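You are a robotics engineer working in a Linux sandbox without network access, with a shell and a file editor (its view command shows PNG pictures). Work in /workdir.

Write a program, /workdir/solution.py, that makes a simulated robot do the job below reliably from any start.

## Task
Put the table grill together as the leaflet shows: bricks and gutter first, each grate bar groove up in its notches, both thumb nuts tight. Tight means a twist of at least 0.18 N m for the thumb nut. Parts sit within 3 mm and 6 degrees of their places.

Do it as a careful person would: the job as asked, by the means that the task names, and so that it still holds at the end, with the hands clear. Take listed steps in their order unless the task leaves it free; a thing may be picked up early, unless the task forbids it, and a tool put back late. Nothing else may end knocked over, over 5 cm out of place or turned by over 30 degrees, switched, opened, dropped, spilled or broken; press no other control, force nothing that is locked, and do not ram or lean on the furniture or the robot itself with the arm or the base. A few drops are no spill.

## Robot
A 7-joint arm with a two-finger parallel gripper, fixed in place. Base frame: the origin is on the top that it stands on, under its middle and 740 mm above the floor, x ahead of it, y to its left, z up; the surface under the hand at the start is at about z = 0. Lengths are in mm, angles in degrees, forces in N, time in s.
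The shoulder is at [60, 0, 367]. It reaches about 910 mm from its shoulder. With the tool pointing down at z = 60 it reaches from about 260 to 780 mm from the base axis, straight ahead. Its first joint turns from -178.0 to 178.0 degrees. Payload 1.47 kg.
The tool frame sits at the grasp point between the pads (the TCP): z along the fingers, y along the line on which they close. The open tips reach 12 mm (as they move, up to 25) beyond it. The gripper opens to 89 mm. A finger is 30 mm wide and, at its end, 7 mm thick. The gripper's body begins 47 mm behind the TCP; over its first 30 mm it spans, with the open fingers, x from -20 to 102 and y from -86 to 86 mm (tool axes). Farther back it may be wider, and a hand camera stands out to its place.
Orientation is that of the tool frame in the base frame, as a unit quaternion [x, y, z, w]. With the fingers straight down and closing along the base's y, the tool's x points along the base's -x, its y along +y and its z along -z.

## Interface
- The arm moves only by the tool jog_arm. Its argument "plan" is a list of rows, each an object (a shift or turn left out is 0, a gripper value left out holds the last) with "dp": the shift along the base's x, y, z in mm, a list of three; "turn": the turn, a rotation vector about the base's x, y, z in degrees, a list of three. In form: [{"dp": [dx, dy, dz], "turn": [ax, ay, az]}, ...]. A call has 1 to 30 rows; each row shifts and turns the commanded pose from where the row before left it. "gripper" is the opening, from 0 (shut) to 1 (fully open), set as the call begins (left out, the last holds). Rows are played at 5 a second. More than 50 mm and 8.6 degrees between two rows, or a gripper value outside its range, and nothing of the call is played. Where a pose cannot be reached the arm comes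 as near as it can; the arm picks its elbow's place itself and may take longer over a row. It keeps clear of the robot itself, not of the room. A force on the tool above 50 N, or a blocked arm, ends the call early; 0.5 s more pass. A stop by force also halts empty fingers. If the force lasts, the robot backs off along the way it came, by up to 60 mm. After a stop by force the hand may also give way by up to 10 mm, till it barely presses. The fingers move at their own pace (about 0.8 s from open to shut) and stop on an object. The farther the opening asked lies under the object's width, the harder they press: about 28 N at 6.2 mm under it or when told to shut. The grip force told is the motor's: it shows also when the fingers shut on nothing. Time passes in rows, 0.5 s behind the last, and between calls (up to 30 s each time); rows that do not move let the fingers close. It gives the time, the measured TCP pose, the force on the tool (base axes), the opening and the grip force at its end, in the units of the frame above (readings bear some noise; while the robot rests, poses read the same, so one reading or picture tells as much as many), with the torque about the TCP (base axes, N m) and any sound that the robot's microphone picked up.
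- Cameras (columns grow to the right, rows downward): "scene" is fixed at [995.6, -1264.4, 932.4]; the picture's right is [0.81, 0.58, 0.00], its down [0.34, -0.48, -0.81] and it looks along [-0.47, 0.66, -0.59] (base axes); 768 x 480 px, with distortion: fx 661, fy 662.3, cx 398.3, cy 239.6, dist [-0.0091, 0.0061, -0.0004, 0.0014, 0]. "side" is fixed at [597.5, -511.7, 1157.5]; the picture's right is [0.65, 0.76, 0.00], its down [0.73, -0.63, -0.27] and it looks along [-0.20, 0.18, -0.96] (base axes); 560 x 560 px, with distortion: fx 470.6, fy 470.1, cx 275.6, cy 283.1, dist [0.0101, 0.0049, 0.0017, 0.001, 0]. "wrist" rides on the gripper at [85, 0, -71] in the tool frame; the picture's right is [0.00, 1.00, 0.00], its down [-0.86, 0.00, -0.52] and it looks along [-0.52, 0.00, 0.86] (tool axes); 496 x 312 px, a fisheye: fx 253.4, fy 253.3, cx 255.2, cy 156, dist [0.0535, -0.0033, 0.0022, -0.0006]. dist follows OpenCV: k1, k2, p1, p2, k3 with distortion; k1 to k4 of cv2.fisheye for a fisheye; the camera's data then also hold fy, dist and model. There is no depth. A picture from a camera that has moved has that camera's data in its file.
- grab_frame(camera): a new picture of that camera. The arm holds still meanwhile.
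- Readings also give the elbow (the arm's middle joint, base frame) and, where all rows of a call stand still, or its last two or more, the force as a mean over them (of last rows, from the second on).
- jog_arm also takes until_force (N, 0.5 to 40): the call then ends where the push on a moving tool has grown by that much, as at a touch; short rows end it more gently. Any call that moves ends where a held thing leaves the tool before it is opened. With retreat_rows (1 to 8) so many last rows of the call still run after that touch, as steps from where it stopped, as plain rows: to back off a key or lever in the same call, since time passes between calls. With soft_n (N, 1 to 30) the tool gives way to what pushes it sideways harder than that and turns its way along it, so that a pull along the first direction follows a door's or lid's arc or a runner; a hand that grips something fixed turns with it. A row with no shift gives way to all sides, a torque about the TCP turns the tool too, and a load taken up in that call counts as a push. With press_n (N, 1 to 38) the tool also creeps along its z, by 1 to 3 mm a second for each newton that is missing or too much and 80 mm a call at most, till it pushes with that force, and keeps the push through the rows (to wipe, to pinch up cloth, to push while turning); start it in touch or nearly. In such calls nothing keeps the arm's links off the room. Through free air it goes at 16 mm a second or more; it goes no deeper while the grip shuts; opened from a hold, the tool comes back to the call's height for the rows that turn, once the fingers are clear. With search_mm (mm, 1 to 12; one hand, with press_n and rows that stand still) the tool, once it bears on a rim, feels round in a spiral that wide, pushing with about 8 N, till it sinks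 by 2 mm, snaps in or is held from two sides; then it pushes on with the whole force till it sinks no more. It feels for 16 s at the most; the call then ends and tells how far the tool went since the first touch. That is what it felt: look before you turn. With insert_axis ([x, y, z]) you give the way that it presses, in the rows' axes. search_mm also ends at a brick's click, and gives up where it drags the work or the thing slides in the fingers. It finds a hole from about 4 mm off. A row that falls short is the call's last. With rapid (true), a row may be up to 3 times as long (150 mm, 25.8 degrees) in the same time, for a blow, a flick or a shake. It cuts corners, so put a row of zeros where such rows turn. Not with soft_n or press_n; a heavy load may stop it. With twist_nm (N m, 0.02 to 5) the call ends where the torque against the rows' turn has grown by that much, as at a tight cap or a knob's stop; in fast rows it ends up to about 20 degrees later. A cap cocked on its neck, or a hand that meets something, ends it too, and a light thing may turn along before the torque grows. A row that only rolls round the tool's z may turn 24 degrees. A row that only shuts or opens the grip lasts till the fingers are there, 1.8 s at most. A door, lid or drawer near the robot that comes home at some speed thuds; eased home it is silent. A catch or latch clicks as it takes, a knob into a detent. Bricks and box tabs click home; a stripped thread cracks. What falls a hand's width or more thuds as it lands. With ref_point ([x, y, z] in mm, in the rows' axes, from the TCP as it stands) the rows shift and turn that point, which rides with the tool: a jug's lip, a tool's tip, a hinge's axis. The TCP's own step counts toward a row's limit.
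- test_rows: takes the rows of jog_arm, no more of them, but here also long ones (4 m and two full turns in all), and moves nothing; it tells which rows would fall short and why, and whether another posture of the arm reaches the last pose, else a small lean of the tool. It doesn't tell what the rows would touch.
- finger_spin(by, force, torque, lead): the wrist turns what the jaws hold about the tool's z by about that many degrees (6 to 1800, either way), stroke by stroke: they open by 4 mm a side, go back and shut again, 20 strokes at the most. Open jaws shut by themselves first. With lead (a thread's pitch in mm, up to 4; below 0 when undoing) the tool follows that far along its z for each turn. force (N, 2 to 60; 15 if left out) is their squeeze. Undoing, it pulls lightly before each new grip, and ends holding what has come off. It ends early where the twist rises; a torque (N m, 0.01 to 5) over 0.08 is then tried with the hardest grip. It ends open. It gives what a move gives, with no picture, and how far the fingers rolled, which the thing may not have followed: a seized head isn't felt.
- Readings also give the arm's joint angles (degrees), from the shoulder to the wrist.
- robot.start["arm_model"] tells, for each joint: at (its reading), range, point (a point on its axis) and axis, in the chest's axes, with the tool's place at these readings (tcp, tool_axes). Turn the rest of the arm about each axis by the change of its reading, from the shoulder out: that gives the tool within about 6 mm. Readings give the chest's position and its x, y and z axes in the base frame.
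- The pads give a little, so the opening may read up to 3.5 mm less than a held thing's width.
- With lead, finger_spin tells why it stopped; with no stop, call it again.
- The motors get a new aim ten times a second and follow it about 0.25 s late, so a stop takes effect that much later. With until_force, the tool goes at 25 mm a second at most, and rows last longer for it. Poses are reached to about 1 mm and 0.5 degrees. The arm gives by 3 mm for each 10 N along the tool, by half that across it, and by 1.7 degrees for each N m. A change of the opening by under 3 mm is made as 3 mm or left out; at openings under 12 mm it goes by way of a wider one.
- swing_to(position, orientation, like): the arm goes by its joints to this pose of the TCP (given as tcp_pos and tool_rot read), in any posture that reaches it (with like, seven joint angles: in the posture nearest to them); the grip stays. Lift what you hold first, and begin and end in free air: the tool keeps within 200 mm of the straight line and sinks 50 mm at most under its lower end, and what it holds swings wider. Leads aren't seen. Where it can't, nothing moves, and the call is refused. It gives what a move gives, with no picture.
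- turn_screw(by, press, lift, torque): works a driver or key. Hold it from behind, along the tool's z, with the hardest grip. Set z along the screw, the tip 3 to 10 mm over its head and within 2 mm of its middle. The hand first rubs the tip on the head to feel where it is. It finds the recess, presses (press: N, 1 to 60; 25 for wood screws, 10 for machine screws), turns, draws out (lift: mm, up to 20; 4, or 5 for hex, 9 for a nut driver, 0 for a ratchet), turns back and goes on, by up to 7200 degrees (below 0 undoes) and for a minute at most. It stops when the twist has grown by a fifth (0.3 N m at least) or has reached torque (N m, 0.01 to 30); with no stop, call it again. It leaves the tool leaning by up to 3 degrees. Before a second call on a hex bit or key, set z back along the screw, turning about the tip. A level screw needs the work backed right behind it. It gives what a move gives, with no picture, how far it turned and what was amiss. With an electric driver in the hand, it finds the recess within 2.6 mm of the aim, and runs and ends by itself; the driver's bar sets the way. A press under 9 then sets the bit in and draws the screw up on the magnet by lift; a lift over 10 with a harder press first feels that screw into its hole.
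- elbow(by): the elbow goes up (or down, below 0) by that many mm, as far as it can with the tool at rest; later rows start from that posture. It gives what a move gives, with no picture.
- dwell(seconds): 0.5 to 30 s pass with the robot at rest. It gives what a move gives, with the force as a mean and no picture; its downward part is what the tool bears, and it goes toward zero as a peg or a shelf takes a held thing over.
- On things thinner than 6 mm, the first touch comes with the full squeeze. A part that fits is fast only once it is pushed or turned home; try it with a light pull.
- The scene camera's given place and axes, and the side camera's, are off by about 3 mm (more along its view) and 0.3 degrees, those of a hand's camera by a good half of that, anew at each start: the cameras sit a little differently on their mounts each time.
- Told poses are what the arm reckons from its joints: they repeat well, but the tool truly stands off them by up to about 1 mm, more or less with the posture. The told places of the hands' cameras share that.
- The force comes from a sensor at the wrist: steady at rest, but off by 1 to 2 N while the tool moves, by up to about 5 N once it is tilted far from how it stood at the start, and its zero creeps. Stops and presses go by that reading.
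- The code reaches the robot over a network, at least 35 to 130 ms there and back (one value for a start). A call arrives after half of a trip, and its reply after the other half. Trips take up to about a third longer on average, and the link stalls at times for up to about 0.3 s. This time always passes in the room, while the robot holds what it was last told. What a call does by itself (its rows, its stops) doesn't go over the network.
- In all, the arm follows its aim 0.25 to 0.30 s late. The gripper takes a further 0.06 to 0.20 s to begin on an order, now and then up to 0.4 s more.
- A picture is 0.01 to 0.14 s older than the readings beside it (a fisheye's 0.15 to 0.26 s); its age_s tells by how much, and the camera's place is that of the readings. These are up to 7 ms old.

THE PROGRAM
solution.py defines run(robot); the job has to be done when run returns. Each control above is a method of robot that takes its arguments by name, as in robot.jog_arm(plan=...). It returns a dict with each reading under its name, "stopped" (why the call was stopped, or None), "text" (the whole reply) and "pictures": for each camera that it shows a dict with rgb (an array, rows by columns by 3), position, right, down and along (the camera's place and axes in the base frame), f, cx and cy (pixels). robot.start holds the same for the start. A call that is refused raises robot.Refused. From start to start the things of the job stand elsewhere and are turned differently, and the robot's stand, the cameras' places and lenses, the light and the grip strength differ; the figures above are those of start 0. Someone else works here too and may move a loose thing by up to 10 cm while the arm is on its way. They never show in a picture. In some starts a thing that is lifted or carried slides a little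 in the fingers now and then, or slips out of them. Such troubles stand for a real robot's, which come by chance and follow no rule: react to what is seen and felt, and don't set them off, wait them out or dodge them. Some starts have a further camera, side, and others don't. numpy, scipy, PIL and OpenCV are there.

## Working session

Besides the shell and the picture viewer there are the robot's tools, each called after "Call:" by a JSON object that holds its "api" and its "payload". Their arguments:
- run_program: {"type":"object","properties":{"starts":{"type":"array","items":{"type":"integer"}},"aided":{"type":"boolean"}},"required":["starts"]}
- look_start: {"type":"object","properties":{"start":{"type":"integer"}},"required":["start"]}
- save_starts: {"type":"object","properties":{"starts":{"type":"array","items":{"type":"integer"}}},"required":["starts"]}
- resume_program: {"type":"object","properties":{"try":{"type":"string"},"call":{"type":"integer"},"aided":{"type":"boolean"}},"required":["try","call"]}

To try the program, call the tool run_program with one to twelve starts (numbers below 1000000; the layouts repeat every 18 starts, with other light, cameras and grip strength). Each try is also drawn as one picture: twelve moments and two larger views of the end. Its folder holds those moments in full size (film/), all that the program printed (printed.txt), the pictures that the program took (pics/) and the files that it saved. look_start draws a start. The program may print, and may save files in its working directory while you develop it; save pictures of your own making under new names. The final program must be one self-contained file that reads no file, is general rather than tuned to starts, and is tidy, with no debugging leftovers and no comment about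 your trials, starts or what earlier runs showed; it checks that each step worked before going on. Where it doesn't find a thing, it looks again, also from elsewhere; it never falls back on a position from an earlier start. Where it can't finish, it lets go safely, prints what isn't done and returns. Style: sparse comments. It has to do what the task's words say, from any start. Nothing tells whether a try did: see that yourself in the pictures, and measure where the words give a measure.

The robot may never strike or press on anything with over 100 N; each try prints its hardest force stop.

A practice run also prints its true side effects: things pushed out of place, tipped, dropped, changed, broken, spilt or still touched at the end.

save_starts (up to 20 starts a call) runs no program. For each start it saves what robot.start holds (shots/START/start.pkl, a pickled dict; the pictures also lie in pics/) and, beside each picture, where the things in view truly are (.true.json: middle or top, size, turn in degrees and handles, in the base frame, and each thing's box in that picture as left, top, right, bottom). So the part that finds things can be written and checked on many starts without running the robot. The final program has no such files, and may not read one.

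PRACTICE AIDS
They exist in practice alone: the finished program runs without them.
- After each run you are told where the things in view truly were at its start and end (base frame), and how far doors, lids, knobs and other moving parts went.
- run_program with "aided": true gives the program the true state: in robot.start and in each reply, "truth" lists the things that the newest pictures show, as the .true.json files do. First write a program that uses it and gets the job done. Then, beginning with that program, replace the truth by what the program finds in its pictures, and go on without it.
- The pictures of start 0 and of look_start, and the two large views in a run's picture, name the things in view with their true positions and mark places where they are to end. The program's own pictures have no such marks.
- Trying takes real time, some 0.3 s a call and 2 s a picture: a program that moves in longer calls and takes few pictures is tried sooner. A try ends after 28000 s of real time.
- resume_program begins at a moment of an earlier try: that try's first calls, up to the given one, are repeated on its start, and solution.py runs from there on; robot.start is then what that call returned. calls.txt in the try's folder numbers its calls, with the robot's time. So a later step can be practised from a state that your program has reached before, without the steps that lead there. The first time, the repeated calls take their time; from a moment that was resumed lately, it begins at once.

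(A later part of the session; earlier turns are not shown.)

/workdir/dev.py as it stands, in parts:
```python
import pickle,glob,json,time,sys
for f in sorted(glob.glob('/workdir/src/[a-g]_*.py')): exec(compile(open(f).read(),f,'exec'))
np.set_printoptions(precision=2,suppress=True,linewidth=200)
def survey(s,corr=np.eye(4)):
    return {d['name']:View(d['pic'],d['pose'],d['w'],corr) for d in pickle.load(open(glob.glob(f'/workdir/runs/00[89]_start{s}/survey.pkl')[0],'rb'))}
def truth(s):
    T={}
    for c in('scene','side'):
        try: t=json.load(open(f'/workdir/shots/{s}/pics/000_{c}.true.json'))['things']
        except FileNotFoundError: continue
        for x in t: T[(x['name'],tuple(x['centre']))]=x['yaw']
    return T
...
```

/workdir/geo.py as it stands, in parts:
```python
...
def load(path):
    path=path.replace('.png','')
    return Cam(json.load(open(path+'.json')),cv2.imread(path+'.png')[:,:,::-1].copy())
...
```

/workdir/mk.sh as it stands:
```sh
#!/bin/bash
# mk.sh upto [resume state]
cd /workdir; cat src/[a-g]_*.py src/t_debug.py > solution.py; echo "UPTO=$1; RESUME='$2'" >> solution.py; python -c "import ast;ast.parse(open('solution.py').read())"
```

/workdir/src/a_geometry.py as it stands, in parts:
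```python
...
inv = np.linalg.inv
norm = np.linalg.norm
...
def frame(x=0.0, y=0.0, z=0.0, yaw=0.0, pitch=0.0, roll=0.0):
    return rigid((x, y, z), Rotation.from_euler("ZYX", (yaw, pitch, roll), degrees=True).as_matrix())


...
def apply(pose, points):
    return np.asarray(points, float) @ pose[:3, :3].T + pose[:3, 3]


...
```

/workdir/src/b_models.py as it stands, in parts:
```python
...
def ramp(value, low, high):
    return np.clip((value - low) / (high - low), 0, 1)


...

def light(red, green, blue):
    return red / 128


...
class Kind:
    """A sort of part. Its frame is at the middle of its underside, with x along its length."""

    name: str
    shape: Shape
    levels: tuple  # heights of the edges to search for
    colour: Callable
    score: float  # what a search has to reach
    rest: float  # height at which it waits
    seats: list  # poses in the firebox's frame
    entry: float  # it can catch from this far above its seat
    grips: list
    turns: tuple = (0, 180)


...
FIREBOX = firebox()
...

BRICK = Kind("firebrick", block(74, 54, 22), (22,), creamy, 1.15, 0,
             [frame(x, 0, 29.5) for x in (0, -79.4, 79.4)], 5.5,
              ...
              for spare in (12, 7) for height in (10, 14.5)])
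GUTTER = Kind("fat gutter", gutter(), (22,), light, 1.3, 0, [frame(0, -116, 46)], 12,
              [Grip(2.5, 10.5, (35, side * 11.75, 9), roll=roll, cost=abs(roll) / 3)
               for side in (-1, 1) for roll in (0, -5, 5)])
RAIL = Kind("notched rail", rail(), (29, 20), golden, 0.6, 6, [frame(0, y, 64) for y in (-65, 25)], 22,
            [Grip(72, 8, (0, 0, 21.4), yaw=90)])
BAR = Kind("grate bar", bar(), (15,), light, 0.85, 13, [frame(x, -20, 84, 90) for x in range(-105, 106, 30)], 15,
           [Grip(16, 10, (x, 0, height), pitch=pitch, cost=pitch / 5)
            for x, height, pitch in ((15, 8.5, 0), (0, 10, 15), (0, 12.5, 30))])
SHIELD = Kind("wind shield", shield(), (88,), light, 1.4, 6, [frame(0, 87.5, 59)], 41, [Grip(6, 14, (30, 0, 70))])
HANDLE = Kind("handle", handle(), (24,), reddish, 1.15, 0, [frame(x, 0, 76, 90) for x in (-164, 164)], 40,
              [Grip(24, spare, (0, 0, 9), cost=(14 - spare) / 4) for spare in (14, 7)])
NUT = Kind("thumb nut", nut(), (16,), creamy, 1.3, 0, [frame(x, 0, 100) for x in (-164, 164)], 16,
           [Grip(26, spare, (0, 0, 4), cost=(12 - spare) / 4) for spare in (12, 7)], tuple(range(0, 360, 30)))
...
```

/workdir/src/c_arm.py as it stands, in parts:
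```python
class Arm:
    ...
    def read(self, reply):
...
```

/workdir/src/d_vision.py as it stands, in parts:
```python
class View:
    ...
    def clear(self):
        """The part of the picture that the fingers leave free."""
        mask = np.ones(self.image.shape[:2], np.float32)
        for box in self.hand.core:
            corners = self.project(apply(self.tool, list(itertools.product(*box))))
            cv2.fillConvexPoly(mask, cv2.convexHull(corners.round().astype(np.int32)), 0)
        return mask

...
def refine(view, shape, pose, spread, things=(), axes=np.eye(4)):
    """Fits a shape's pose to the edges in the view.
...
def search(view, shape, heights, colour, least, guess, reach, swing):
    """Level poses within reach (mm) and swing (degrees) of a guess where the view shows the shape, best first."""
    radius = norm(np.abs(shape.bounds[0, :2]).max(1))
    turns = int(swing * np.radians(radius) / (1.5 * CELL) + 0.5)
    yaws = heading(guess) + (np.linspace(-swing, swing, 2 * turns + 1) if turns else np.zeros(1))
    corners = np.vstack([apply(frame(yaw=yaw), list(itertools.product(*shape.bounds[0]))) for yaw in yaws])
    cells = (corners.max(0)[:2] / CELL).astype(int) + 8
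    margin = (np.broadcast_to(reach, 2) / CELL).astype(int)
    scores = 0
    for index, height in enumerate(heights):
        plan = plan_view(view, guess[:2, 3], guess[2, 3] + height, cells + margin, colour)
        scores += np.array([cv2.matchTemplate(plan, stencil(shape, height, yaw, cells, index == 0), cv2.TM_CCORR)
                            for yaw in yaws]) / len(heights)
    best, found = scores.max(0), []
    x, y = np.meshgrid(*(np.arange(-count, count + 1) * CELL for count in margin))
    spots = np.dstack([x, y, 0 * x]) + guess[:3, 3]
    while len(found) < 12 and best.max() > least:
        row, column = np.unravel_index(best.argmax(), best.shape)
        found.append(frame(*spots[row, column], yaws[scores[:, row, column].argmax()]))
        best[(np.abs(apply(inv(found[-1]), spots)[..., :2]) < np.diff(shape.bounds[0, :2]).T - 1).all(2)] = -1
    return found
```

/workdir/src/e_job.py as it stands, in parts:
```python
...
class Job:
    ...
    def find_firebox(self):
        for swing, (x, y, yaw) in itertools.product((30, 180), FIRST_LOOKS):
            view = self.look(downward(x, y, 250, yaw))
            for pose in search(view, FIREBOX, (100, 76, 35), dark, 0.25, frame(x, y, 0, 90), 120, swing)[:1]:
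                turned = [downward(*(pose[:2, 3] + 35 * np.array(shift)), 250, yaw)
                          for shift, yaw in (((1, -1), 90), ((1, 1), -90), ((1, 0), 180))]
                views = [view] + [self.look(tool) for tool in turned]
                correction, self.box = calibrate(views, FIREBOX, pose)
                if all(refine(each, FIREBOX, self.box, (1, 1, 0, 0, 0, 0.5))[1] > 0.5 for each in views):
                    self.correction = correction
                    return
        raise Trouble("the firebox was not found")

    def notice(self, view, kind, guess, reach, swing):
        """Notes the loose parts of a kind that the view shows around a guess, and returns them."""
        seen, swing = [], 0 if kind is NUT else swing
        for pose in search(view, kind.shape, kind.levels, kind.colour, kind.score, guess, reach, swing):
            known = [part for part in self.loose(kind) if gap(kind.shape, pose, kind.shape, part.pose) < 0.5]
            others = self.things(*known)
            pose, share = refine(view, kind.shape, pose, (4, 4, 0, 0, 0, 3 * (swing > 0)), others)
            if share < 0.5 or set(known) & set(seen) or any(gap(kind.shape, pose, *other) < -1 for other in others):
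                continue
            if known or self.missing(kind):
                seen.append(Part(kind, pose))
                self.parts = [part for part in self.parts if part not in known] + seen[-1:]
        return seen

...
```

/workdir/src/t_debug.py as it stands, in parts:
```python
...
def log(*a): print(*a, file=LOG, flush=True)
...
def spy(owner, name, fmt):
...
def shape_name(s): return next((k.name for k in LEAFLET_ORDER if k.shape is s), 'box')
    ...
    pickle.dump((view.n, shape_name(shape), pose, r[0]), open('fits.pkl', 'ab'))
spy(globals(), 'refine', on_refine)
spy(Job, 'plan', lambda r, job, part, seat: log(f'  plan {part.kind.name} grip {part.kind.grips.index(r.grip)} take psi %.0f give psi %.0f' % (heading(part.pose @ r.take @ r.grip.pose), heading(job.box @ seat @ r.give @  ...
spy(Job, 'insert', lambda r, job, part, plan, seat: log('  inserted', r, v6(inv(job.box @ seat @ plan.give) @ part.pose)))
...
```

```bash
cd /workdir && grep -v '^    #' runs/011_start0/log.txt | head -30 | cut -c1-150; python dev.py 011 m 157 161 165 169
```

```text
  plan grate bar grip 1 take psi -85 give psi 174
  LOOK 157 aim error [-0.18 -0.01 -0.14  0.03 -0.13  0.  ]
  refine grate bar share 0.81 change [-1.16  1.28 -0.    0.    0.   -1.87] at [ 495.81 -583.15   13.  ] -84.91
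  plan grate bar grip 0 take psi 95 give psi -6
  LOOK 161 aim error [ 0.02 -0.39  0.21  0.25 -0.07  0.01]
  refine grate bar share 0.97 change [-0.59  0.23  0.    0.   -0.   -1.67] at [ 483.65 -605.77   13.  ] 95.13
  refine grate bar share 0.73 change [-0.16  0.81  0.   -0.    0.    0.14] at [ 495.02 -569.39   13.  ] 95.23
  plan grate bar grip 1 take psi -85 give psi 174
  LOOK 165 aim error [-0.26  0.2   0.46  0.03  0.03  0.01]
  refine grate bar share 0.80 change [-0.72  0.35 -0.    0.    0.   -0.17] at [ 495.93 -583.03   13.  ] -85.04
  plan grate bar grip 0 take psi 95 give psi -6
  LOOK 169 aim error [-0.03  0.18  0.11  0.08  0.08 -0.02]
  refine grate bar share 0.94 change [-0.79  0.48  0.    0.   -0.   -1.55] at [ 483.55 -605.87   13.  ] 95.13
  refine grate bar share 0.75 change [ 1.    0.81  0.   -0.    0.    0.27] at [ 495.03 -570.1    13.  ] 95.23
  plan grate bar grip 1 take psi -85 give psi 174
  LOOK 173 aim error [-0.47 -0.3   0.06  0.02  0.04  0.1 ]
  refine grate bar share 0.80 change [-0.72  0.24 -0.    0.    0.   -0.  ] at [ 495.73 -583.14   13.  ] -84.87
  plan grate bar grip 0 take psi 95 give psi -6
  LOOK 177 aim error [-0.09 -0.4   0.31 -0.08  0.08  0.14]
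  refine grate bar share 0.98 change [-0.94  0.22  0.    0.   -0.   -1.68] at [ 483.62 -606.09   13.  ] 95.16
  refine grate bar share 0.76 change [ 1.23  0.6   0.   -0.    0.    0.06] at [ 495.02 -569.97   13.  ] 95.19
Traceback (most recent call last):
  File "solution.py", line 867, in run
    if not any(p.seat is seat for p in job.parts): job.install(kind, seat)
                                                   ~~~~~~~~~~~^^^^^^^^^^^^
  File "solution.py", line 826, in g
    r = f(*a, **k)
  File "solution.py", line 782, in install
    part, plan = self.approach(kind, seat)
                 ~~~~~~~~~~~~~^^^^^^^^^^^^
```

View /workdir/v/a.png

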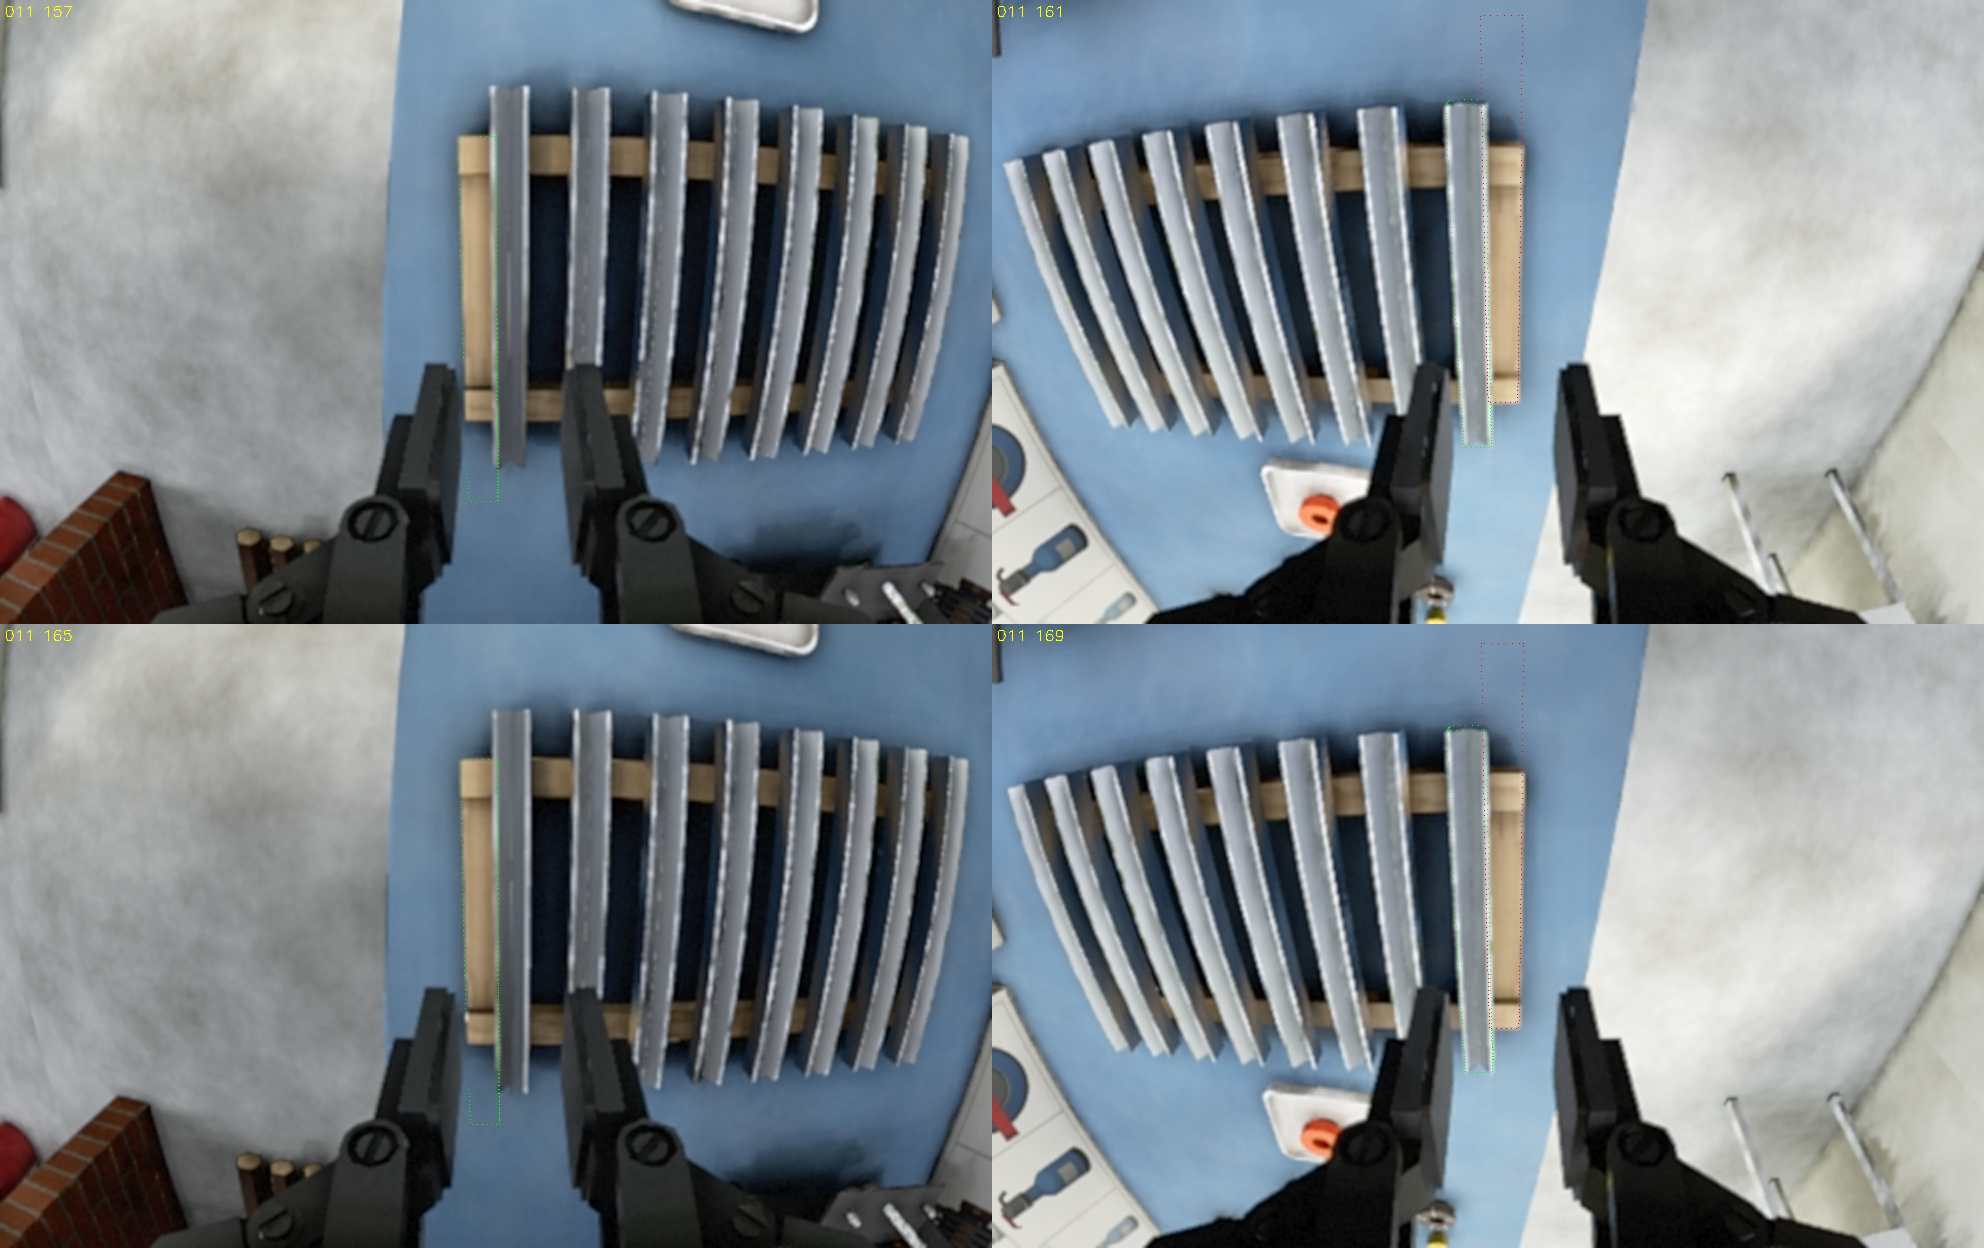

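```bash
cd /workdir && python - <<'E'
s=open('src/b_models.py').read()
s=s.replace('''def light(red, green, blue):
    return red / 128
''','''def silvery(red, green, blue):
    return ramp(np.abs((red - blue) / (red + blue) + 0.02), 0.11, 0.05) * ramp(red, 40, 200)
''').replace(", light,",", silvery,")
open('src/b_models.py','w').write(s)
s=open('src/d_vision.py').read()
s=s.replace("found.append(frame(*spots[row, column], yaws[scores[:, row, column].argmax()]))","found.append(frame(*spots[row, column], yaws[scores[:, row, column].argmax()]))")
open('src/d_vision.py','w').write(s)
s=open('dev.py').read()
s=s.replace("exec(compile(open(f).read(),f,'exec'))","exec(compile(open(f).read().replace('        best[(np.abs(apply','        SCORES.append(best.max()); best[(np.abs(apply'),f,'exec'))").replace("for f in sorted","SCORES=[]\nfor f in sorted",1)
open('dev.py','w').write(s)
E
cat > t.py <<'E'
from dev import *
cal=pickle.load(open('cal.pkl','rb'))
K=dict(gutter=(GUTTER,'A',frame(290,70,0,0)),shield=(SHIELD,'A',frame(300,0,6,0)),bar=(BAR,'D',frame(320,-640,13,90)))
for n in sys.argv[1:]:
  k,vn,g=K[n]
  for s in range(18):
    V=survey(s,cal[s][0]);SCORES.clear();o=''
    r=search(V[vn],k.shape,k.levels,k.colour,0.3,g,230,30)
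    for sc,p in list(zip(SCORES,r))[:len(k.seats)+1]:
        q,share=refine(V[vn],k.shape,p,(4,4,0,0,0,3))
        tr=[(np.array(x[1]),y) for x,y in truth(s).items() if n in x[0]]
        c,y=min(tr,key=lambda k:norm(k[0][:2]-q[:2,3]));d=inv(q)[:2,:2]@(q[:2,3]-c[:2]);e='(%.0f %.0f)'%(*d,)
        o+=' %.2f/%.2f%s'%(sc,share,e if norm(d)>2.5 else '')
    print(n,s,o)
E
python t.py gutter shield bar | cut -c1-150
```

```text
gutter 0  1.33/0.84 0.76/0.53(80 -60)
gutter 1  1.72/0.85 0.74/0.51(-100 42)
gutter 2  1.53/0.73 0.76/0.66(0 -82)
gutter 3  1.60/0.83 0.77/0.56(-27 -101)
gutter 4  1.73/0.92 0.79/0.43(-131 56)
gutter 5  1.78/0.91 0.83/0.42(-87 49)
gutter 6  1.53/0.83 0.73/0.50(10 -59)
gutter 7  1.86/0.79 0.80/0.74(-73 -76)
gutter 8  1.58/0.69 0.77/0.44(-44 -70)
gutter 9  1.64/0.81 0.68/0.52(-2 -62)
gutter 10  1.64/0.89 0.80/0.53(-47 -75)
gutter 11  1.71/0.97 0.65/0.36(-132 58)
gutter 12  1.58/0.86 0.81/0.56(18 -80)
gutter 13  1.60/0.82 0.70/0.34(15 -118)
gutter 14  1.75/0.69 0.84/0.46(-34 -50)
gutter 15  1.77/0.98 0.70/0.33(-59 -77)
gutter 16  1.56/0.73 0.79/0.47(50 -70)
gutter 17  1.62/0.73 0.63/0.46(-36 -63)
shield 0  1.78/0.96 0.76/0.35(-54 51)
shield 1  1.57/0.52 0.89/0.31(54 67)
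shield 2  1.62/0.94 0.80/0.31(4 62)
shield 3  1.58/0.55 0.77/0.35(-8 77)
shield 4  1.80/0.92 0.90/0.55(30 53)
shield 5  1.61/0.75 0.92/0.35(3 88)
shield 6  1.63/0.88(8 -1) 0.78/0.45(40 44)
shield 7  1.61/0.85 0.89/0.40(91 76)
shield 8  1.57/0.94 0.90/0.41(32 55)
shield 9  1.64/0.87 0.86/0.50(2 51)
shield 10  1.77/0.95 0.89/0.32(34 56)
shield 11  1.36/0.62(12 0) 0.82/0.57(78 75)
shield 12  1.69/0.74 0.78/0.38(-50 65)
shield 13  1.70/0.68(4 -0) 0.85/0.31(-44 77)
shield 14  1.43/0.90(14 0) 0.86/0.58(26 49)
shield 15  1.62/0.54 0.85/0.35(50 71)
shield 16  1.76/0.96 0.80/0.35(-31 69)
shield 17  1.34/0.92(8 0) 0.85/0.39(18 55)
bar 0  0.99/0.72 0.98/0.83 0.96/0.91 0.96/0.91 0.94/0.71 0.92/0.80 0.89/0.87 0.76/0.41(77 100) 0.72/0.31(-100 -56)
bar 1  1.21/0.95 1.21/0.89(-5 1) 1.18/0.92 1.18/0.87 1.17/0.87 1.16/0.94 1.09/0.76 1.00/0.93 0.69/0.31(27 -117)
bar 2  1.11/0.88 1.11/0.91 1.02/0.75 1.01/0.95 0.97/0.93 0.94/0.73 0.83/0.93 0.76/0.90 0.75/0.37(35 126)
bar 3  1.37/0.93 1.37/0.92 1.36/0.94 1.30/0.74 1.23/0.92 1.21/0.98 1.12/0.74 1.02/0.93 0.80/0.44(86 67)
bar 4  1.12/0.91 1.05/0.68 0.99/0.96 0.98/0.99 0.97/0.80 0.92/0.94 0.88/0.85(-7 -3) 0.85/0.81(-30 -2) 0.60/0.54(20 106)
bar 5  1.11/0.81 1.07/0.68 1.05/0.94 1.04/0.93(-2 -1) 1.01/0.87 1.00/0.84 0.99/0.92 0.80/0.93 0.64/0.51(57 57)
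bar 6  1.19/0.93 1.15/0.85(-3 -0) 1.13/0.90(-6 0) 1.13/0.98 1.12/0.93 1.07/0.84 1.03/0.94 0.91/0.96 0.81/0.33(-80 -85)
bar 7  1.22/0.85 1.20/0.85 1.19/0.87 1.18/0.95 1.14/0.92 1.12/0.88 1.09/0.96 0.90/0.89(-6 -1) 0.68/0.31(24 -55)
bar 8  1.09/0.71 1.08/0.90 1.06/0.83 1.03/0.76 1.01/0.50 1.00/0.88 0.87/0.90 0.80/0.83 0.73/0.39(63 83)
bar 9  1.13/0.93 1.07/0.91 1.00/0.70 0.99/0.95 0.98/0.95 0.92/0.96 0.83/0.89 0.80/0.75 0.78/0.31(-84 -105)
bar 10  1.24/0.96 1.21/0.94 1.20/0.96 1.18/0.80 1.14/0.78 1.13/0.96 1.07/0.98 1.01/0.80 0.82/0.40(23 68)
bar 11  1.54/0.93 1.48/0.92 1.37/0.96 1.35/0.95 1.24/0.77 1.19/0.98 1.04/0.84 0.98/0.79 0.72/0.34(-45 -131)
bar 12  1.46/0.94 1.43/0.96 1.38/0.92 1.27/0.70 1.25/0.96 1.16/0.96 1.07/0.94 1.03/0.70 0.60/0.56(5 17)
bar 13  1.18/0.99 1.17/0.87 1.12/0.93 1.12/0.89 1.10/0.78 1.04/0.92 1.00/0.96 0.94/0.90 0.70/0.41(73 139)
bar 14  1.14/0.91 1.09/0.70 1.00/0.85 0.98/0.92 0.93/0.70 0.93/0.83 0.92/0.86 0.84/0.91 0.60/0.36(48 50)
bar 15  1.51/0.95 1.46/0.96 1.41/0.72 1.35/0.97 1.33/0.92 1.26/0.96 1.19/0.69 1.13/0.91 0.76/0.31(-11 -110)
bar 16  1.43/0.96 1.19/0.94 1.15/0.95 1.12/0.78 1.11/0.95 1.06/0.76 0.98/0.80 0.88/0.65 0.65/0.38(71 41)
bar 17  1.07/0.94 0.98/0.97 0.94/0.94 0.84/0.68 0.83/0.99 0.81/0.97 0.75/0.97 0.65/0.33(6 -124) 0.65/0.68
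```

```bash
cd /workdir && python - <<'E'
import re
s=open('src/d_vision.py').read()
s=s.replace('''        found.append(frame(*spots[row, column], yaws[scores[:, row, column].argmax()]))
        best[(np.abs(apply(inv(found[-1]), spots)''','''        pose = frame(*spots[row, column], yaws[scores[:, row, column].argmax()])
        found.append((best.max(), pose))
        best[(np.abs(apply(inv(pose), spots)''').replace('"""Level poses within','"""Scores and level poses within')
open('src/d_vision.py','w').write(s)
s=open('src/e_job.py').read()
s=s.replace("for pose in search(view, FIREBOX","for _, pose in search(view, FIREBOX")
s=s.replace("for pose in search(view, kind.shape, kind.levels, kind.colour, kind.score,","for score, pose in search(view, kind.shape, kind.levels, kind.colour, kind.score - 1,")
s=s.replace("if share < 0.5 or set(known)","if score + share < kind.score or set(known)")
open('src/e_job.py','w').write(s)
s=open('src/b_models.py').read()
for a,b in(("creamy, 1.15","creamy, 1.9"),("silvery, 1.3","silvery, 1.8"),("golden, 0.6","golden, 1.3"),("silvery, 0.85","silvery, 1.4"),("silvery, 1.4, 6","silvery, 1.75, 6"),("reddish, 1.15","reddish, 1.8"),("creamy, 1.3","creamy, 2.1")):
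    assert a in s; s=s.replace(a,b)
s=s.replace("# what a search has to reach","# what the search's score and the share of matching edges have to reach together")
open('src/b_models.py','w').write(s)
s=open('src/t_debug.py').read()
s=s.replace("spy(globals(), 'refine', on_refine)","spy(globals(), 'refine', on_refine)\nspy(globals(), 'search', lambda r, view, shape, *a: log('  search', shape_name(shape), np.array([x[0] for x in r])))")
open('src/t_debug.py','w').write(s)
E
./mk.sh 5 /workdir/runs/010_start0/state0153.pkl
```

```text
(no output)
```

Call:
{"api": "resume_program", "payload": {"try": "010_start0", "call": 153}}

```text
start 0: the program ran to its end; ended at 516 s after 207 calls; force stops 0; side effects: tg shield is still touched; picture: runs/012_start0/film.png
truly, at the start (base frame, mm): grill firebox middle [273.0, -298.0, 58.0], turned 85.0 degrees; firebrick middle [457.0, -461.0, 11.0], turned -177.0 degrees; firebrick middle [488.0, -374.0, 11.0], turned 174.0 degrees; firebrick middle [483.0, -288.0, 11.0], turned -179.0 degrees; fat gutter middle [235.0, 107.0, 11.0], turned -177.0 degrees; notched rail middle [314.0, -58.0, 20.0], turned 176.0 degrees; notched rail middle [317.0, -13.0, 20.0], turned 176.0 degrees; wind shield middle [320.0, 32.0, 50.0], turned 176.0 degrees; grate bar middle [483.0, -606.0, 18.0], turned -175.0 degrees; grate bar middle [447.0, -610.0, 18.0], turned -175.0 degrees; grate bar middle [412.0, -613.0, 18.0], turned -175.0 degrees; grate bar middle [376.0, -616.0, 18.0], turned -175.0 degrees; grate bar middle [340.0, -620.0, 18.0], turned -175.0 degrees; grate bar middle [304.0, -623.0, 18.0], turned -175.0 degrees; grate bar middle [268.0, -626.0, 18.0], turned -175.0 degrees; grate bar middle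 [232.0, -630.0, 18.0], turned -175.0 degrees
truly, at the end (base frame, mm): grill firebox middle [273.0, -298.0, 58.0], turned 85.0 degrees; firebrick middle [253.0, -297.0, 40.0], turned -95.0 degrees; firebrick middle [245.0, -375.0, 40.0], turned 84.0 degrees; firebrick middle [260.0, -218.0, 40.0], turned -96.0 degrees; fat gutter middle [369.0, -308.0, 57.0], turned 85.0 degrees; notched rail middle [317.0, -302.0, 79.0], turned 85.0 degrees; notched rail middle [228.0, -294.0, 79.0], turned 85.0 degrees; wind shield middle [164.0, -283.0, 175.0], turned 84.0 degrees; grate bar middle [262.0, -403.0, 90.0], turned 85.0 degrees; grate bar middle [266.0, -373.0, 90.0], turned 85.0 degrees; grate bar middle [267.0, -343.0, 90.0], turned 85.0 degrees; grate bar middle [271.0, -314.0, 90.0], turned -95.0 degrees; grate bar middle [275.0, -284.0, 90.0], turned -96.0 degrees; grate bar middle [276.0, -254.0, 90.0], turned -95.0 degrees; grate bar middle [280.0, -224.0, 90.0], turned -95.0 degrees; grate bar middle [281.0, -194.0, 90.0], turned -96.0 degrees
not self.insert(part, plan, seat):
           ~~~~~~~~~~~^^^^^^^^^^^^^^^^^^
  File "solution.py", line 827, in g
    r = f(*a, **k)
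  File "solution.py", line 779, in insert
    raise Trouble(f"the {kind.name} does not go into its seat")
<run_path>.Trouble: the wind shield does not go into its seat
```

```bash
cd /workdir && grep -v '^    #' runs/012_start0/log.txt | grep -v LOOK | head -80 | cut -c1-130
```

```text
  plan grate bar grip 1 take psi -85 give psi 174
  search grate bar [0.95 0.55]
  refine grate bar share 0.76 change [-0.51 -0.01 -0.   -0.   -0.    0.59] at [ 482.62 -605.96   13.  ] -84.16
  refine grate bar share 0.60 change [ 0.   -2.93  0.   -0.   -0.    2.03] at [ 449.75 -636.64   13.  ] -84.44
  refine grate bar share 1.00 change [ 0.56  0.06 -0.51 -0.07  1.33  0.12] at [ 262.17 -402.27  130.56] 174.56
  refine box share 0.78 change [-0.56  0.4   0.   -0.   -0.    0.04] at [ 253.11 -296.67   -0.02] 84.49
  inserted True [ 0.48  0.08  2.41 -0.08 -0.13 -0.05]
  refine grate bar share 0.90 change [-1.45 -0.31  0.82  0.03 -0.4   0.11] at [ 263.93 -402.96   87.23] 174.54
DONE grate bar call 171 real 25 [-0.98 -0.22  3.23 -0.06 -0.53  0.05]
  plan grate bar grip 0 take psi 95 give psi -6
  search grate bar [1.21 0.53]
  refine grate bar share 0.94 change [-1.4   0.5   0.    0.    0.    0.01] at [ 447.8  -609.44   13.  ] 95.22
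  refine grate bar share 0.71 change [ 0.18  4.19  0.    0.   -0.   -3.7 ] at [ 414.   -640.45   13.  ] 94.94
  refine grate bar share 0.98 change [-0.05  0.01 -0.47 -0.01  0.38  0.08] at [ 265.91 -373.03  130.45] -5.47
  refine box share 0.67 change [-0.05  0.28  0.    0.   -0.    0.03] at [ 252.82 -296.7    -0.02] 84.52
  inserted True [ 0.33 -0.26  1.42  0.11 -0.26  0.01]
  refine grate bar share 0.97 change [-0.53  0.03  1.79 -0.02  1.21  0.04] at [ 265.34 -373.46   87.2 ] -5.43
DONE grate bar call 189 real 54 [ 0.21  0.24  3.21 -0.09 -0.96  0.05]
  plan grate bar grip 0 take psi 95 give psi -5
  search grate bar [1.31 0.51]
  refine grate bar share 0.92 change [-0.17 -0.53  0.    0.   -0.    0.2 ] at [ 411.39 -609.21   13.  ] 95.24
  refine grate bar share 0.65 change [-0.65  4.93  0.    0.   -0.   -3.52] at [ 378.07 -646.45   13.  ] 94.94
  refine grate bar share 0.89 change [-0.57 -0.04 -0.39  0.02  0.9   0.07] at [ 268.3  -343.18  130.22] -5.46
  refine box share 0.65 change [ 0.18 -0.28  0.    0.   -0.   -0.01] at [ 253.12 -296.54   -0.02] 84.51
  refine grate bar share 0.89 change [-0.64 -0.05 -0.69  0.03 -1.    0.09] at [ 267.67 -343.03  131.05] -5.44
  refine box share 0.67 change [-0.01  0.02  0.   -0.   -0.   -0.  ] at [ 253.09 -296.55   -0.02] 84.51
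  refine grate bar share 0.95 change [-1.    0.06 -0.59 -0.04 -0.53 -0.  ] at [ 267.19 -343.05  130.52] -5.55
  refine box share 0.71 change [-0.17  0.18  0.   -0.   -0.    0.01] at [ 252.89 -296.7    -0.02] 84.52
  refine grate bar share 0.90 change [ 0.22  0.01 -0.16 -0.    0.38  0.01] at [ 268.73 -343.34  129.5 ] -5.44
  refine box share 0.65 change [-0.   -0.26  0.   -0.   -0.    0.  ] at [ 253.15 -296.73   -0.02] 84.52
  inserted True [ 1.09 -0.31  2.38 -0.09  0.12  0.04]
  refine grate bar share 0.95 change [-1.79  0.12  1.13  0.02  0.5   0.06] at [ 268.04 -343.54   87.5 ] -5.38
DONE grate bar call 225 real 108 [ 0.71  0.19  3.51  0.07 -0.63  0.1 ]
  plan grate bar grip 0 take psi -85 give psi -5
  search grate bar [1.17 0.64]
  refine grate bar share 0.96 change [-2.36 -0.18  0.    0.    0.   -0.05] at [ 375.76 -616.4    13.  ] -84.73
  refine grate bar share 0.44 change [-0.98 -4.27 -0.   -0.    0.    2.57] at [ 341.88 -623.76   13.  ] -87.25
  refine grate bar share 0.98 change [ 0.29 -0.05 -0.3   0.03  0.26  0.04] at [ 271.75 -313.52  130.17] -5.55
  refine box share 0.70 change [-0.22  0.08  0.   -0.   -0.   -0.01] at [ 253.05 -296.94   -0.02] 84.51
  inserted True [-0.32  0.11  1.66  0.04 -0.26 -0.06]
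  refine grate bar share 0.99 change [ 0.55 -0.12  1.7   0.    1.44  0.06] at [ 271.75 -313.8    87.34] -5.48
DONE grate bar call 243 real 137 [-0.22  0.01  3.36 -0.04 -1.18  0.01]
  plan grate bar grip 0 take psi -85 give psi -5
  search grate bar [1.11 0.65]
  refine grate bar share 0.91 change [-2.4  -0.28  0.    0.   -0.    0.34] at [ 339.76 -619.24   13.  ] -84.51
  refine grate bar share 0.52 change [-1.07 -4.74 -0.   -0.    0.    3.41] at [ 305.52 -626.53   13.  ] -86.57
  refine grate bar share 0.98 change [-0.08  0.04 -0.24 -0.02  0.37  0.1 ] at [ 274.34 -283.87  130.58] -5.72
  refine box share 0.71 change [ 0.22  0.03 -0.   -0.    0.   -0.03] at [ 253.05 -296.72   -0.02] 84.48
  inserted True [ 0.38 -0.34  1.7  -0.02 -0.26 -0.2 ]
  refine grate bar share 0.99 change [ 0.28 -0.09  1.71  0.01  1.46  0.12] at [ 275.   -284.18   87.39] -5.60
DONE grate bar call 261 real 167 [-0.64  0.43  3.42  0.01 -1.2  -0.08]
  plan grate bar grip 0 take psi -85 give psi -6
  search grate bar [1.07 0.55]
  refine grate bar share 0.92 change [ 0.63  1.13  0.   -0.   -0.    0.29] at [ 304.04 -626.59   13.  ] -84.55
  refine grate bar share 0.30 change [-3.48 -0.74 -0.   -0.    0.   -0.79] at [ 274.12 -626.58   13.  ] -90.78
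  refine grate bar share 0.82 change [-0.97  0.08 -0.43 -0.05  0.54  0.03] at [ 276.89 -254.01  130.38] -5.77
  refine box share 0.75 change [-0.08  0.05  0.   -0.    0.    0.07] at [ 252.99 -296.79   -0.02] 84.55
  inserted True [ 1.1   0.05  1.8  -0.16 -0.31 -0.2 ]
  refine grate bar share 0.98 change [-2.38 -0.43  1.41  0.05  1.04  0.03] at [ 275.86 -254.12   87.17] -5.62
DONE grate bar call 279 real 198 [ 1.29  0.37  3.2   0.11 -0.72 -0.17]
  plan grate bar grip 0 take psi -85 give psi -5
  search grate bar [1.07 0.57 0.45]
  refine grate bar share 0.95 change [-2.58  0.02  0.    0.   -0.    0.22] at [ 268.03 -625.82   13.  ] -84.60
  refine grate bar share 0.69 change [ 0.01 -3.34  0.   -0.    0.    0.03] at [ 234.91 -656.71   13.  ] -84.79
  refine grate bar share 0.33 change [ 0.02 -1.27  0.   -0.    0.   -0.21] at [ 250.98 -630.26   13.  ] -97.03
  refine grate bar share 0.98 change [ 0.29 -0.03 -0.48  0.02  0.29  0.13] at [ 280.23 -224.22  130.  ] -5.63
  refine box share 0.73 change [ 0.19 -0.14  0.   -0.    0.   -0.02] at [ 253.15 -296.61   -0.02] 84.53
  inserted True [ 0.25 -0.16  1.94  0.01  0.05 -0.16]
  refine grate bar share 0.98 change [-0.36 -0.22  1.37  0.01  1.16 -0.02] at [ 280.05 -224.21   87.27] -5.65
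DONE grate bar call 297 real 227 [ 0.11  0.38  3.3  -0.02 -1.21 -0.18]
  plan grate bar grip 0 take psi -85 give psi -5
  search grate bar [1.02 0.43]
  refine grate bar share 0.88 change [ 0.42  0.71  0.   -0.    0.   -0.16] at [ 232.84 -633.59   13.  ] -84.76
  refine grate bar share 0.33 change [-0.56 -0.09 -0.   -0.   -0.    0.39] at [ 215.85 -636.73   13.  ] -72.21
  refine grate bar share 0.98 change [-1.41  0.1  -0.88 -0.06 -0.3   0.03] at [ 281.19 -193.63  131.17] -5.65
  refine box share 0.71 change [-0.39 -0.18 -0.   -0.   -0.   -0.02] at [ 253.29 -297.02   -0.02] 84.51
  inserted True [ 0.57  0.33  2.38 -0.02 -0.16 -0.16]
  refine grate bar share 0.96 change [-2.23 -0.12  1.62  0.    0.58  0.  ] at [ 281.6  -194.01   87.94] -5.65
DONE grate bar call 315 real 254 [ 1.67 -0.22  3.99  0.02 -0.42 -0.16]
  plan wind shield grip 0 take psi -4 give psi -95
```

```bash
cd /workdir && grep -v LOOK runs/012_start0/log.txt | sed -n '/plan wind/,$p' | head -42 | cut -c1-200 | sed 's/jog_arm//;s/  */ /g'; python dev.py 012 m 193 201 319 327
```

```text
 plan wind shield grip 0 take psi -4 give psi -95
 #316 t=459.8 1 {'gripper': 0.22522522522522523} p=[299.6, -195.6, 162.5] w=20.4/0.1 F=[-0.3, -0.3, 0.3] M=[0.04, -0.02, 0.0] 
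 #317 t=461.4 swing_to 0 {} p=[350.2, 30.6, 224.4] w=20.4/0.0 F=[-0.4, -0.3, 0.1] M=[0.05, -0.04, -0.01] 
 #318 t=462.4 2 {} p=[350.2, 30.6, 224.4] w=20.4/0.1 F=[-0.3, -0.2, 0.0] M=[0.04, -0.04, -0.01] 
 search wind shield [1.79 0.78]
 refine wind shield share 0.97 change [-1.64 -0.26 -0. 0. -0. 0.21] at [320.26 32.46 6. ] -4.14
 refine wind shield share 0.48 change [ 1.39 -2.01 -0. -0. -0. -0.94] at [323.31 36.59 6. ] -0.80
 #320 t=464.4 5 {} p=[349.6, 30.3, 130.7] w=20.4/0.2 F=[-0.1, 0.0, 0.2] M=[0.01, -0.01, -0.01] 
 #321 t=467.0 10 {'until_force': 5} p=[350.5, 30.9, 100.2] w=20.4/0.1 F=[-0.1, -0.1, 0.1] M=[0.01, -0.02, -0.02] 
 #322 t=468.8 3 {'gripper': 0.0} p=[350.3, 30.7, 100.1] w=8.0/28.1 F=[-0.4, -0.9, 0.0] M=[-0.04, -0.06, -0.05] 
 #323 t=470.0 3 {} p=[350.0, 30.6, 125.1] w=8.0/28.0 F=[-0.1, -0.2, -1.9] M=[0.02, -0.08, -0.01] 
 #324 t=471.6 5 {} p=[349.8, 30.4, 225.0] w=8.0/28.3 F=[-0.3, -0.1, -2.0] M=[0.01, -0.1, -0.02] 
 #325 t=474.0 swing_to 0 {} p=[162.9, -318.4, 224.8] w=8.0/27.8 F=[0.1, -0.1, -1.7] M=[-0.05, 0.02, -0.01] 
 #326 t=475.0 2 {} p=[163.3, -318.3, 224.8] w=8.0/28.2 F=[0.0, -0.3, -1.8] M=[-0.03, 0.0, -0.01] 
 refine wind shield share 0.46 change [-0.4 -0.34 -0.58 0.07 1.17 -0.19] at [ 166.11 -290.52 129.86] -95.32
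 refine box share 0.71 change [ 0.4 0.55 0. -0. -0. 0.08] at [ 252.78 -296.56 -0.02] 84.60
 #328 t=476.4 2 {} p=[162.8, -318.4, 199.2] w=8.0/28.2 F=[-0.5, 0.0, -2.0] M=[-0.06, -0.04, -0.01] 
 #329 t=481.2 25 {'until_force': 3} p=[162.4, -318.5, 160.4] w=8.0/27.8 F=[0.1, 0.0, -1.3] M=[-0.06, 0.02, -0.02] stopped in row 21: the force on the tool chan
 #330 t=482.4 3 {} p=[162.2, -318.3, 224.3] w=8.0/27.8 F=[-0.5, 0.0, -1.9] M=[-0.06, -0.06, -0.01] 
 #331 t=483.2 swing_to 0 {} p=[162.1, -318.1, 223.6] w=8.0/28.3 F=[-0.2, 0.1, -2.1] M=[-0.09, -0.01, -0.01] 
 #332 t=484.2 2 {} p=[162.3, -318.3, 223.9] w=8.0/27.8 F=[-0.4, 0.0, -1.9] M=[-0.04, -0.03, -0.02] 
 refine wind shield share 0.56 change [-0.54 -0.09 -0.86 0.03 1.82 0.21] at [ 165.09 -290.74 129.62] -95.53
 refine box share 0.64 change [ 0.53 -0.39 0. -0. -0. -0.08] at [ 253.22 -296.08 -0.02] 84.52
 #334 t=485.6 2 {} p=[162.8, -318.3, 198.5] w=8.0/28.2 F=[-0.4, -0.2, -1.7] M=[-0.02, -0.02, 0.0] 
 #335 t=487.7 25 {'until_force': 3} p=[162.4, -318.6, 187.3] w=8.0/28.2 F=[-0.2, -0.3, -1.8] M=[-0.02, -0.01, -0.01] stopped in row 8: the force on the tool chang
 #336 t=488.7 2 {} p=[163.4, -318.1, 223.5] w=8.0/27.8 F=[-0.1, 0.1, -1.6] M=[-0.08, -0.01, -0.01] 
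 #337 t=489.5 swing_to 0 {} p=[163.3, -318.1, 223.1] w=8.0/28.0 F=[-0.2, 0.0, -1.6] M=[-0.05, 0.0, -0.01] 
 #338 t=490.5 2 {} p=[162.4, -318.8, 223.4] w=8.0/27.3 F=[-0.1, -0.3, -1.9] M=[-0.01, 0.0, -0.01] 
 refine wind shield share 0.76 change [ 0.26 -0.09 -0.73 0.02 1.49 0.12] at [ 165.97 -291.08 129.99] -95.50
 refine box share 0.64 change [-0.18 0.07 -0. -0. 0. 0.06] at [ 253.13 -296.25 -0.02] 84.58
 #340 t=491.8 2 {} p=[161.6, -317.1, 197.7] w=8.0/28.1 F=[-0.4, -0.3, -2.0] M=[-0.01, -0.04, -0.01] 
 #341 t=494.1 25 {'until_force': 3} p=[162.1, -317.5, 184.6] w=8.0/27.7 F=[-0.1, -0.1, -1.7] M=[-0.06, -0.01, -0.01] stopped in row 9: the force on the tool chang
 #342 t=495.1 2 {} p=[161.2, -316.8, 222.3] w=8.0/28.0 F=[-0.4, -0.1, -1.7] M=[-0.05, -0.03, -0.02] 
 #343 t=495.9 swing_to 0 {} p=[162.5, -318.8, 222.7] w=8.0/27.4 F=[-0.2, -0.1, -1.7] M=[-0.05, -0.02, -0.01] 
 #344 t=496.9 2 {} p=[162.5, -318.8, 222.7] w=8.0/27.7 F=[-0.3, 0.0, -1.8] M=[-0.07, -0.02, -0.02] 
 refine wind shield share 0.81 change [ 0.16 0.02 -0.51 -0. 0.94 -0.01] at [ 166. -290.17 130.12] -95.49
 refine box share 0.66 change [ 0.2 -0.12 -0. 0. 0. -0.16] at [ 253.27 -296.06 -0.02] 84.42
 #346 t=498.3 2 {} p=[163.1, -318.1, 197.0] w=8.0/28.2 F=[-0.1, -0.2, -1.7] M=[-0.04, 0.01, -0.01] 
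 #347 t=500.9 25 {'until_force': 3} p=[163.4, -318.7, 180.8] w=8.0/27.5 F=[-0.4, -0.3, -1.9] M=[-0.04, -0.04, -0.03] stopped in row 11: the force on the tool chan
 #348 t=501.9 2 {} p=[162.8, -317.6, 221.8] w=8.0/27.6 F=[-0.1, -0.6, -2.2] M=[0.02, 0.01, -0.02] 
 #349 t=502.8 swing_to 0 {} p=[162.9, -317.6, 221.7] w=8.0/27.3 F=[-0.2, -0.3, -1.8] M=[-0.03, -0.01, -0.02] 
 #350 t=503.8 2 {} p=[162.9, -317.7, 221.8] w=8.0/28.3 F=[-0.1, 0.0, -2.0] M=[-0.06, 0.01, -0.01] 
```

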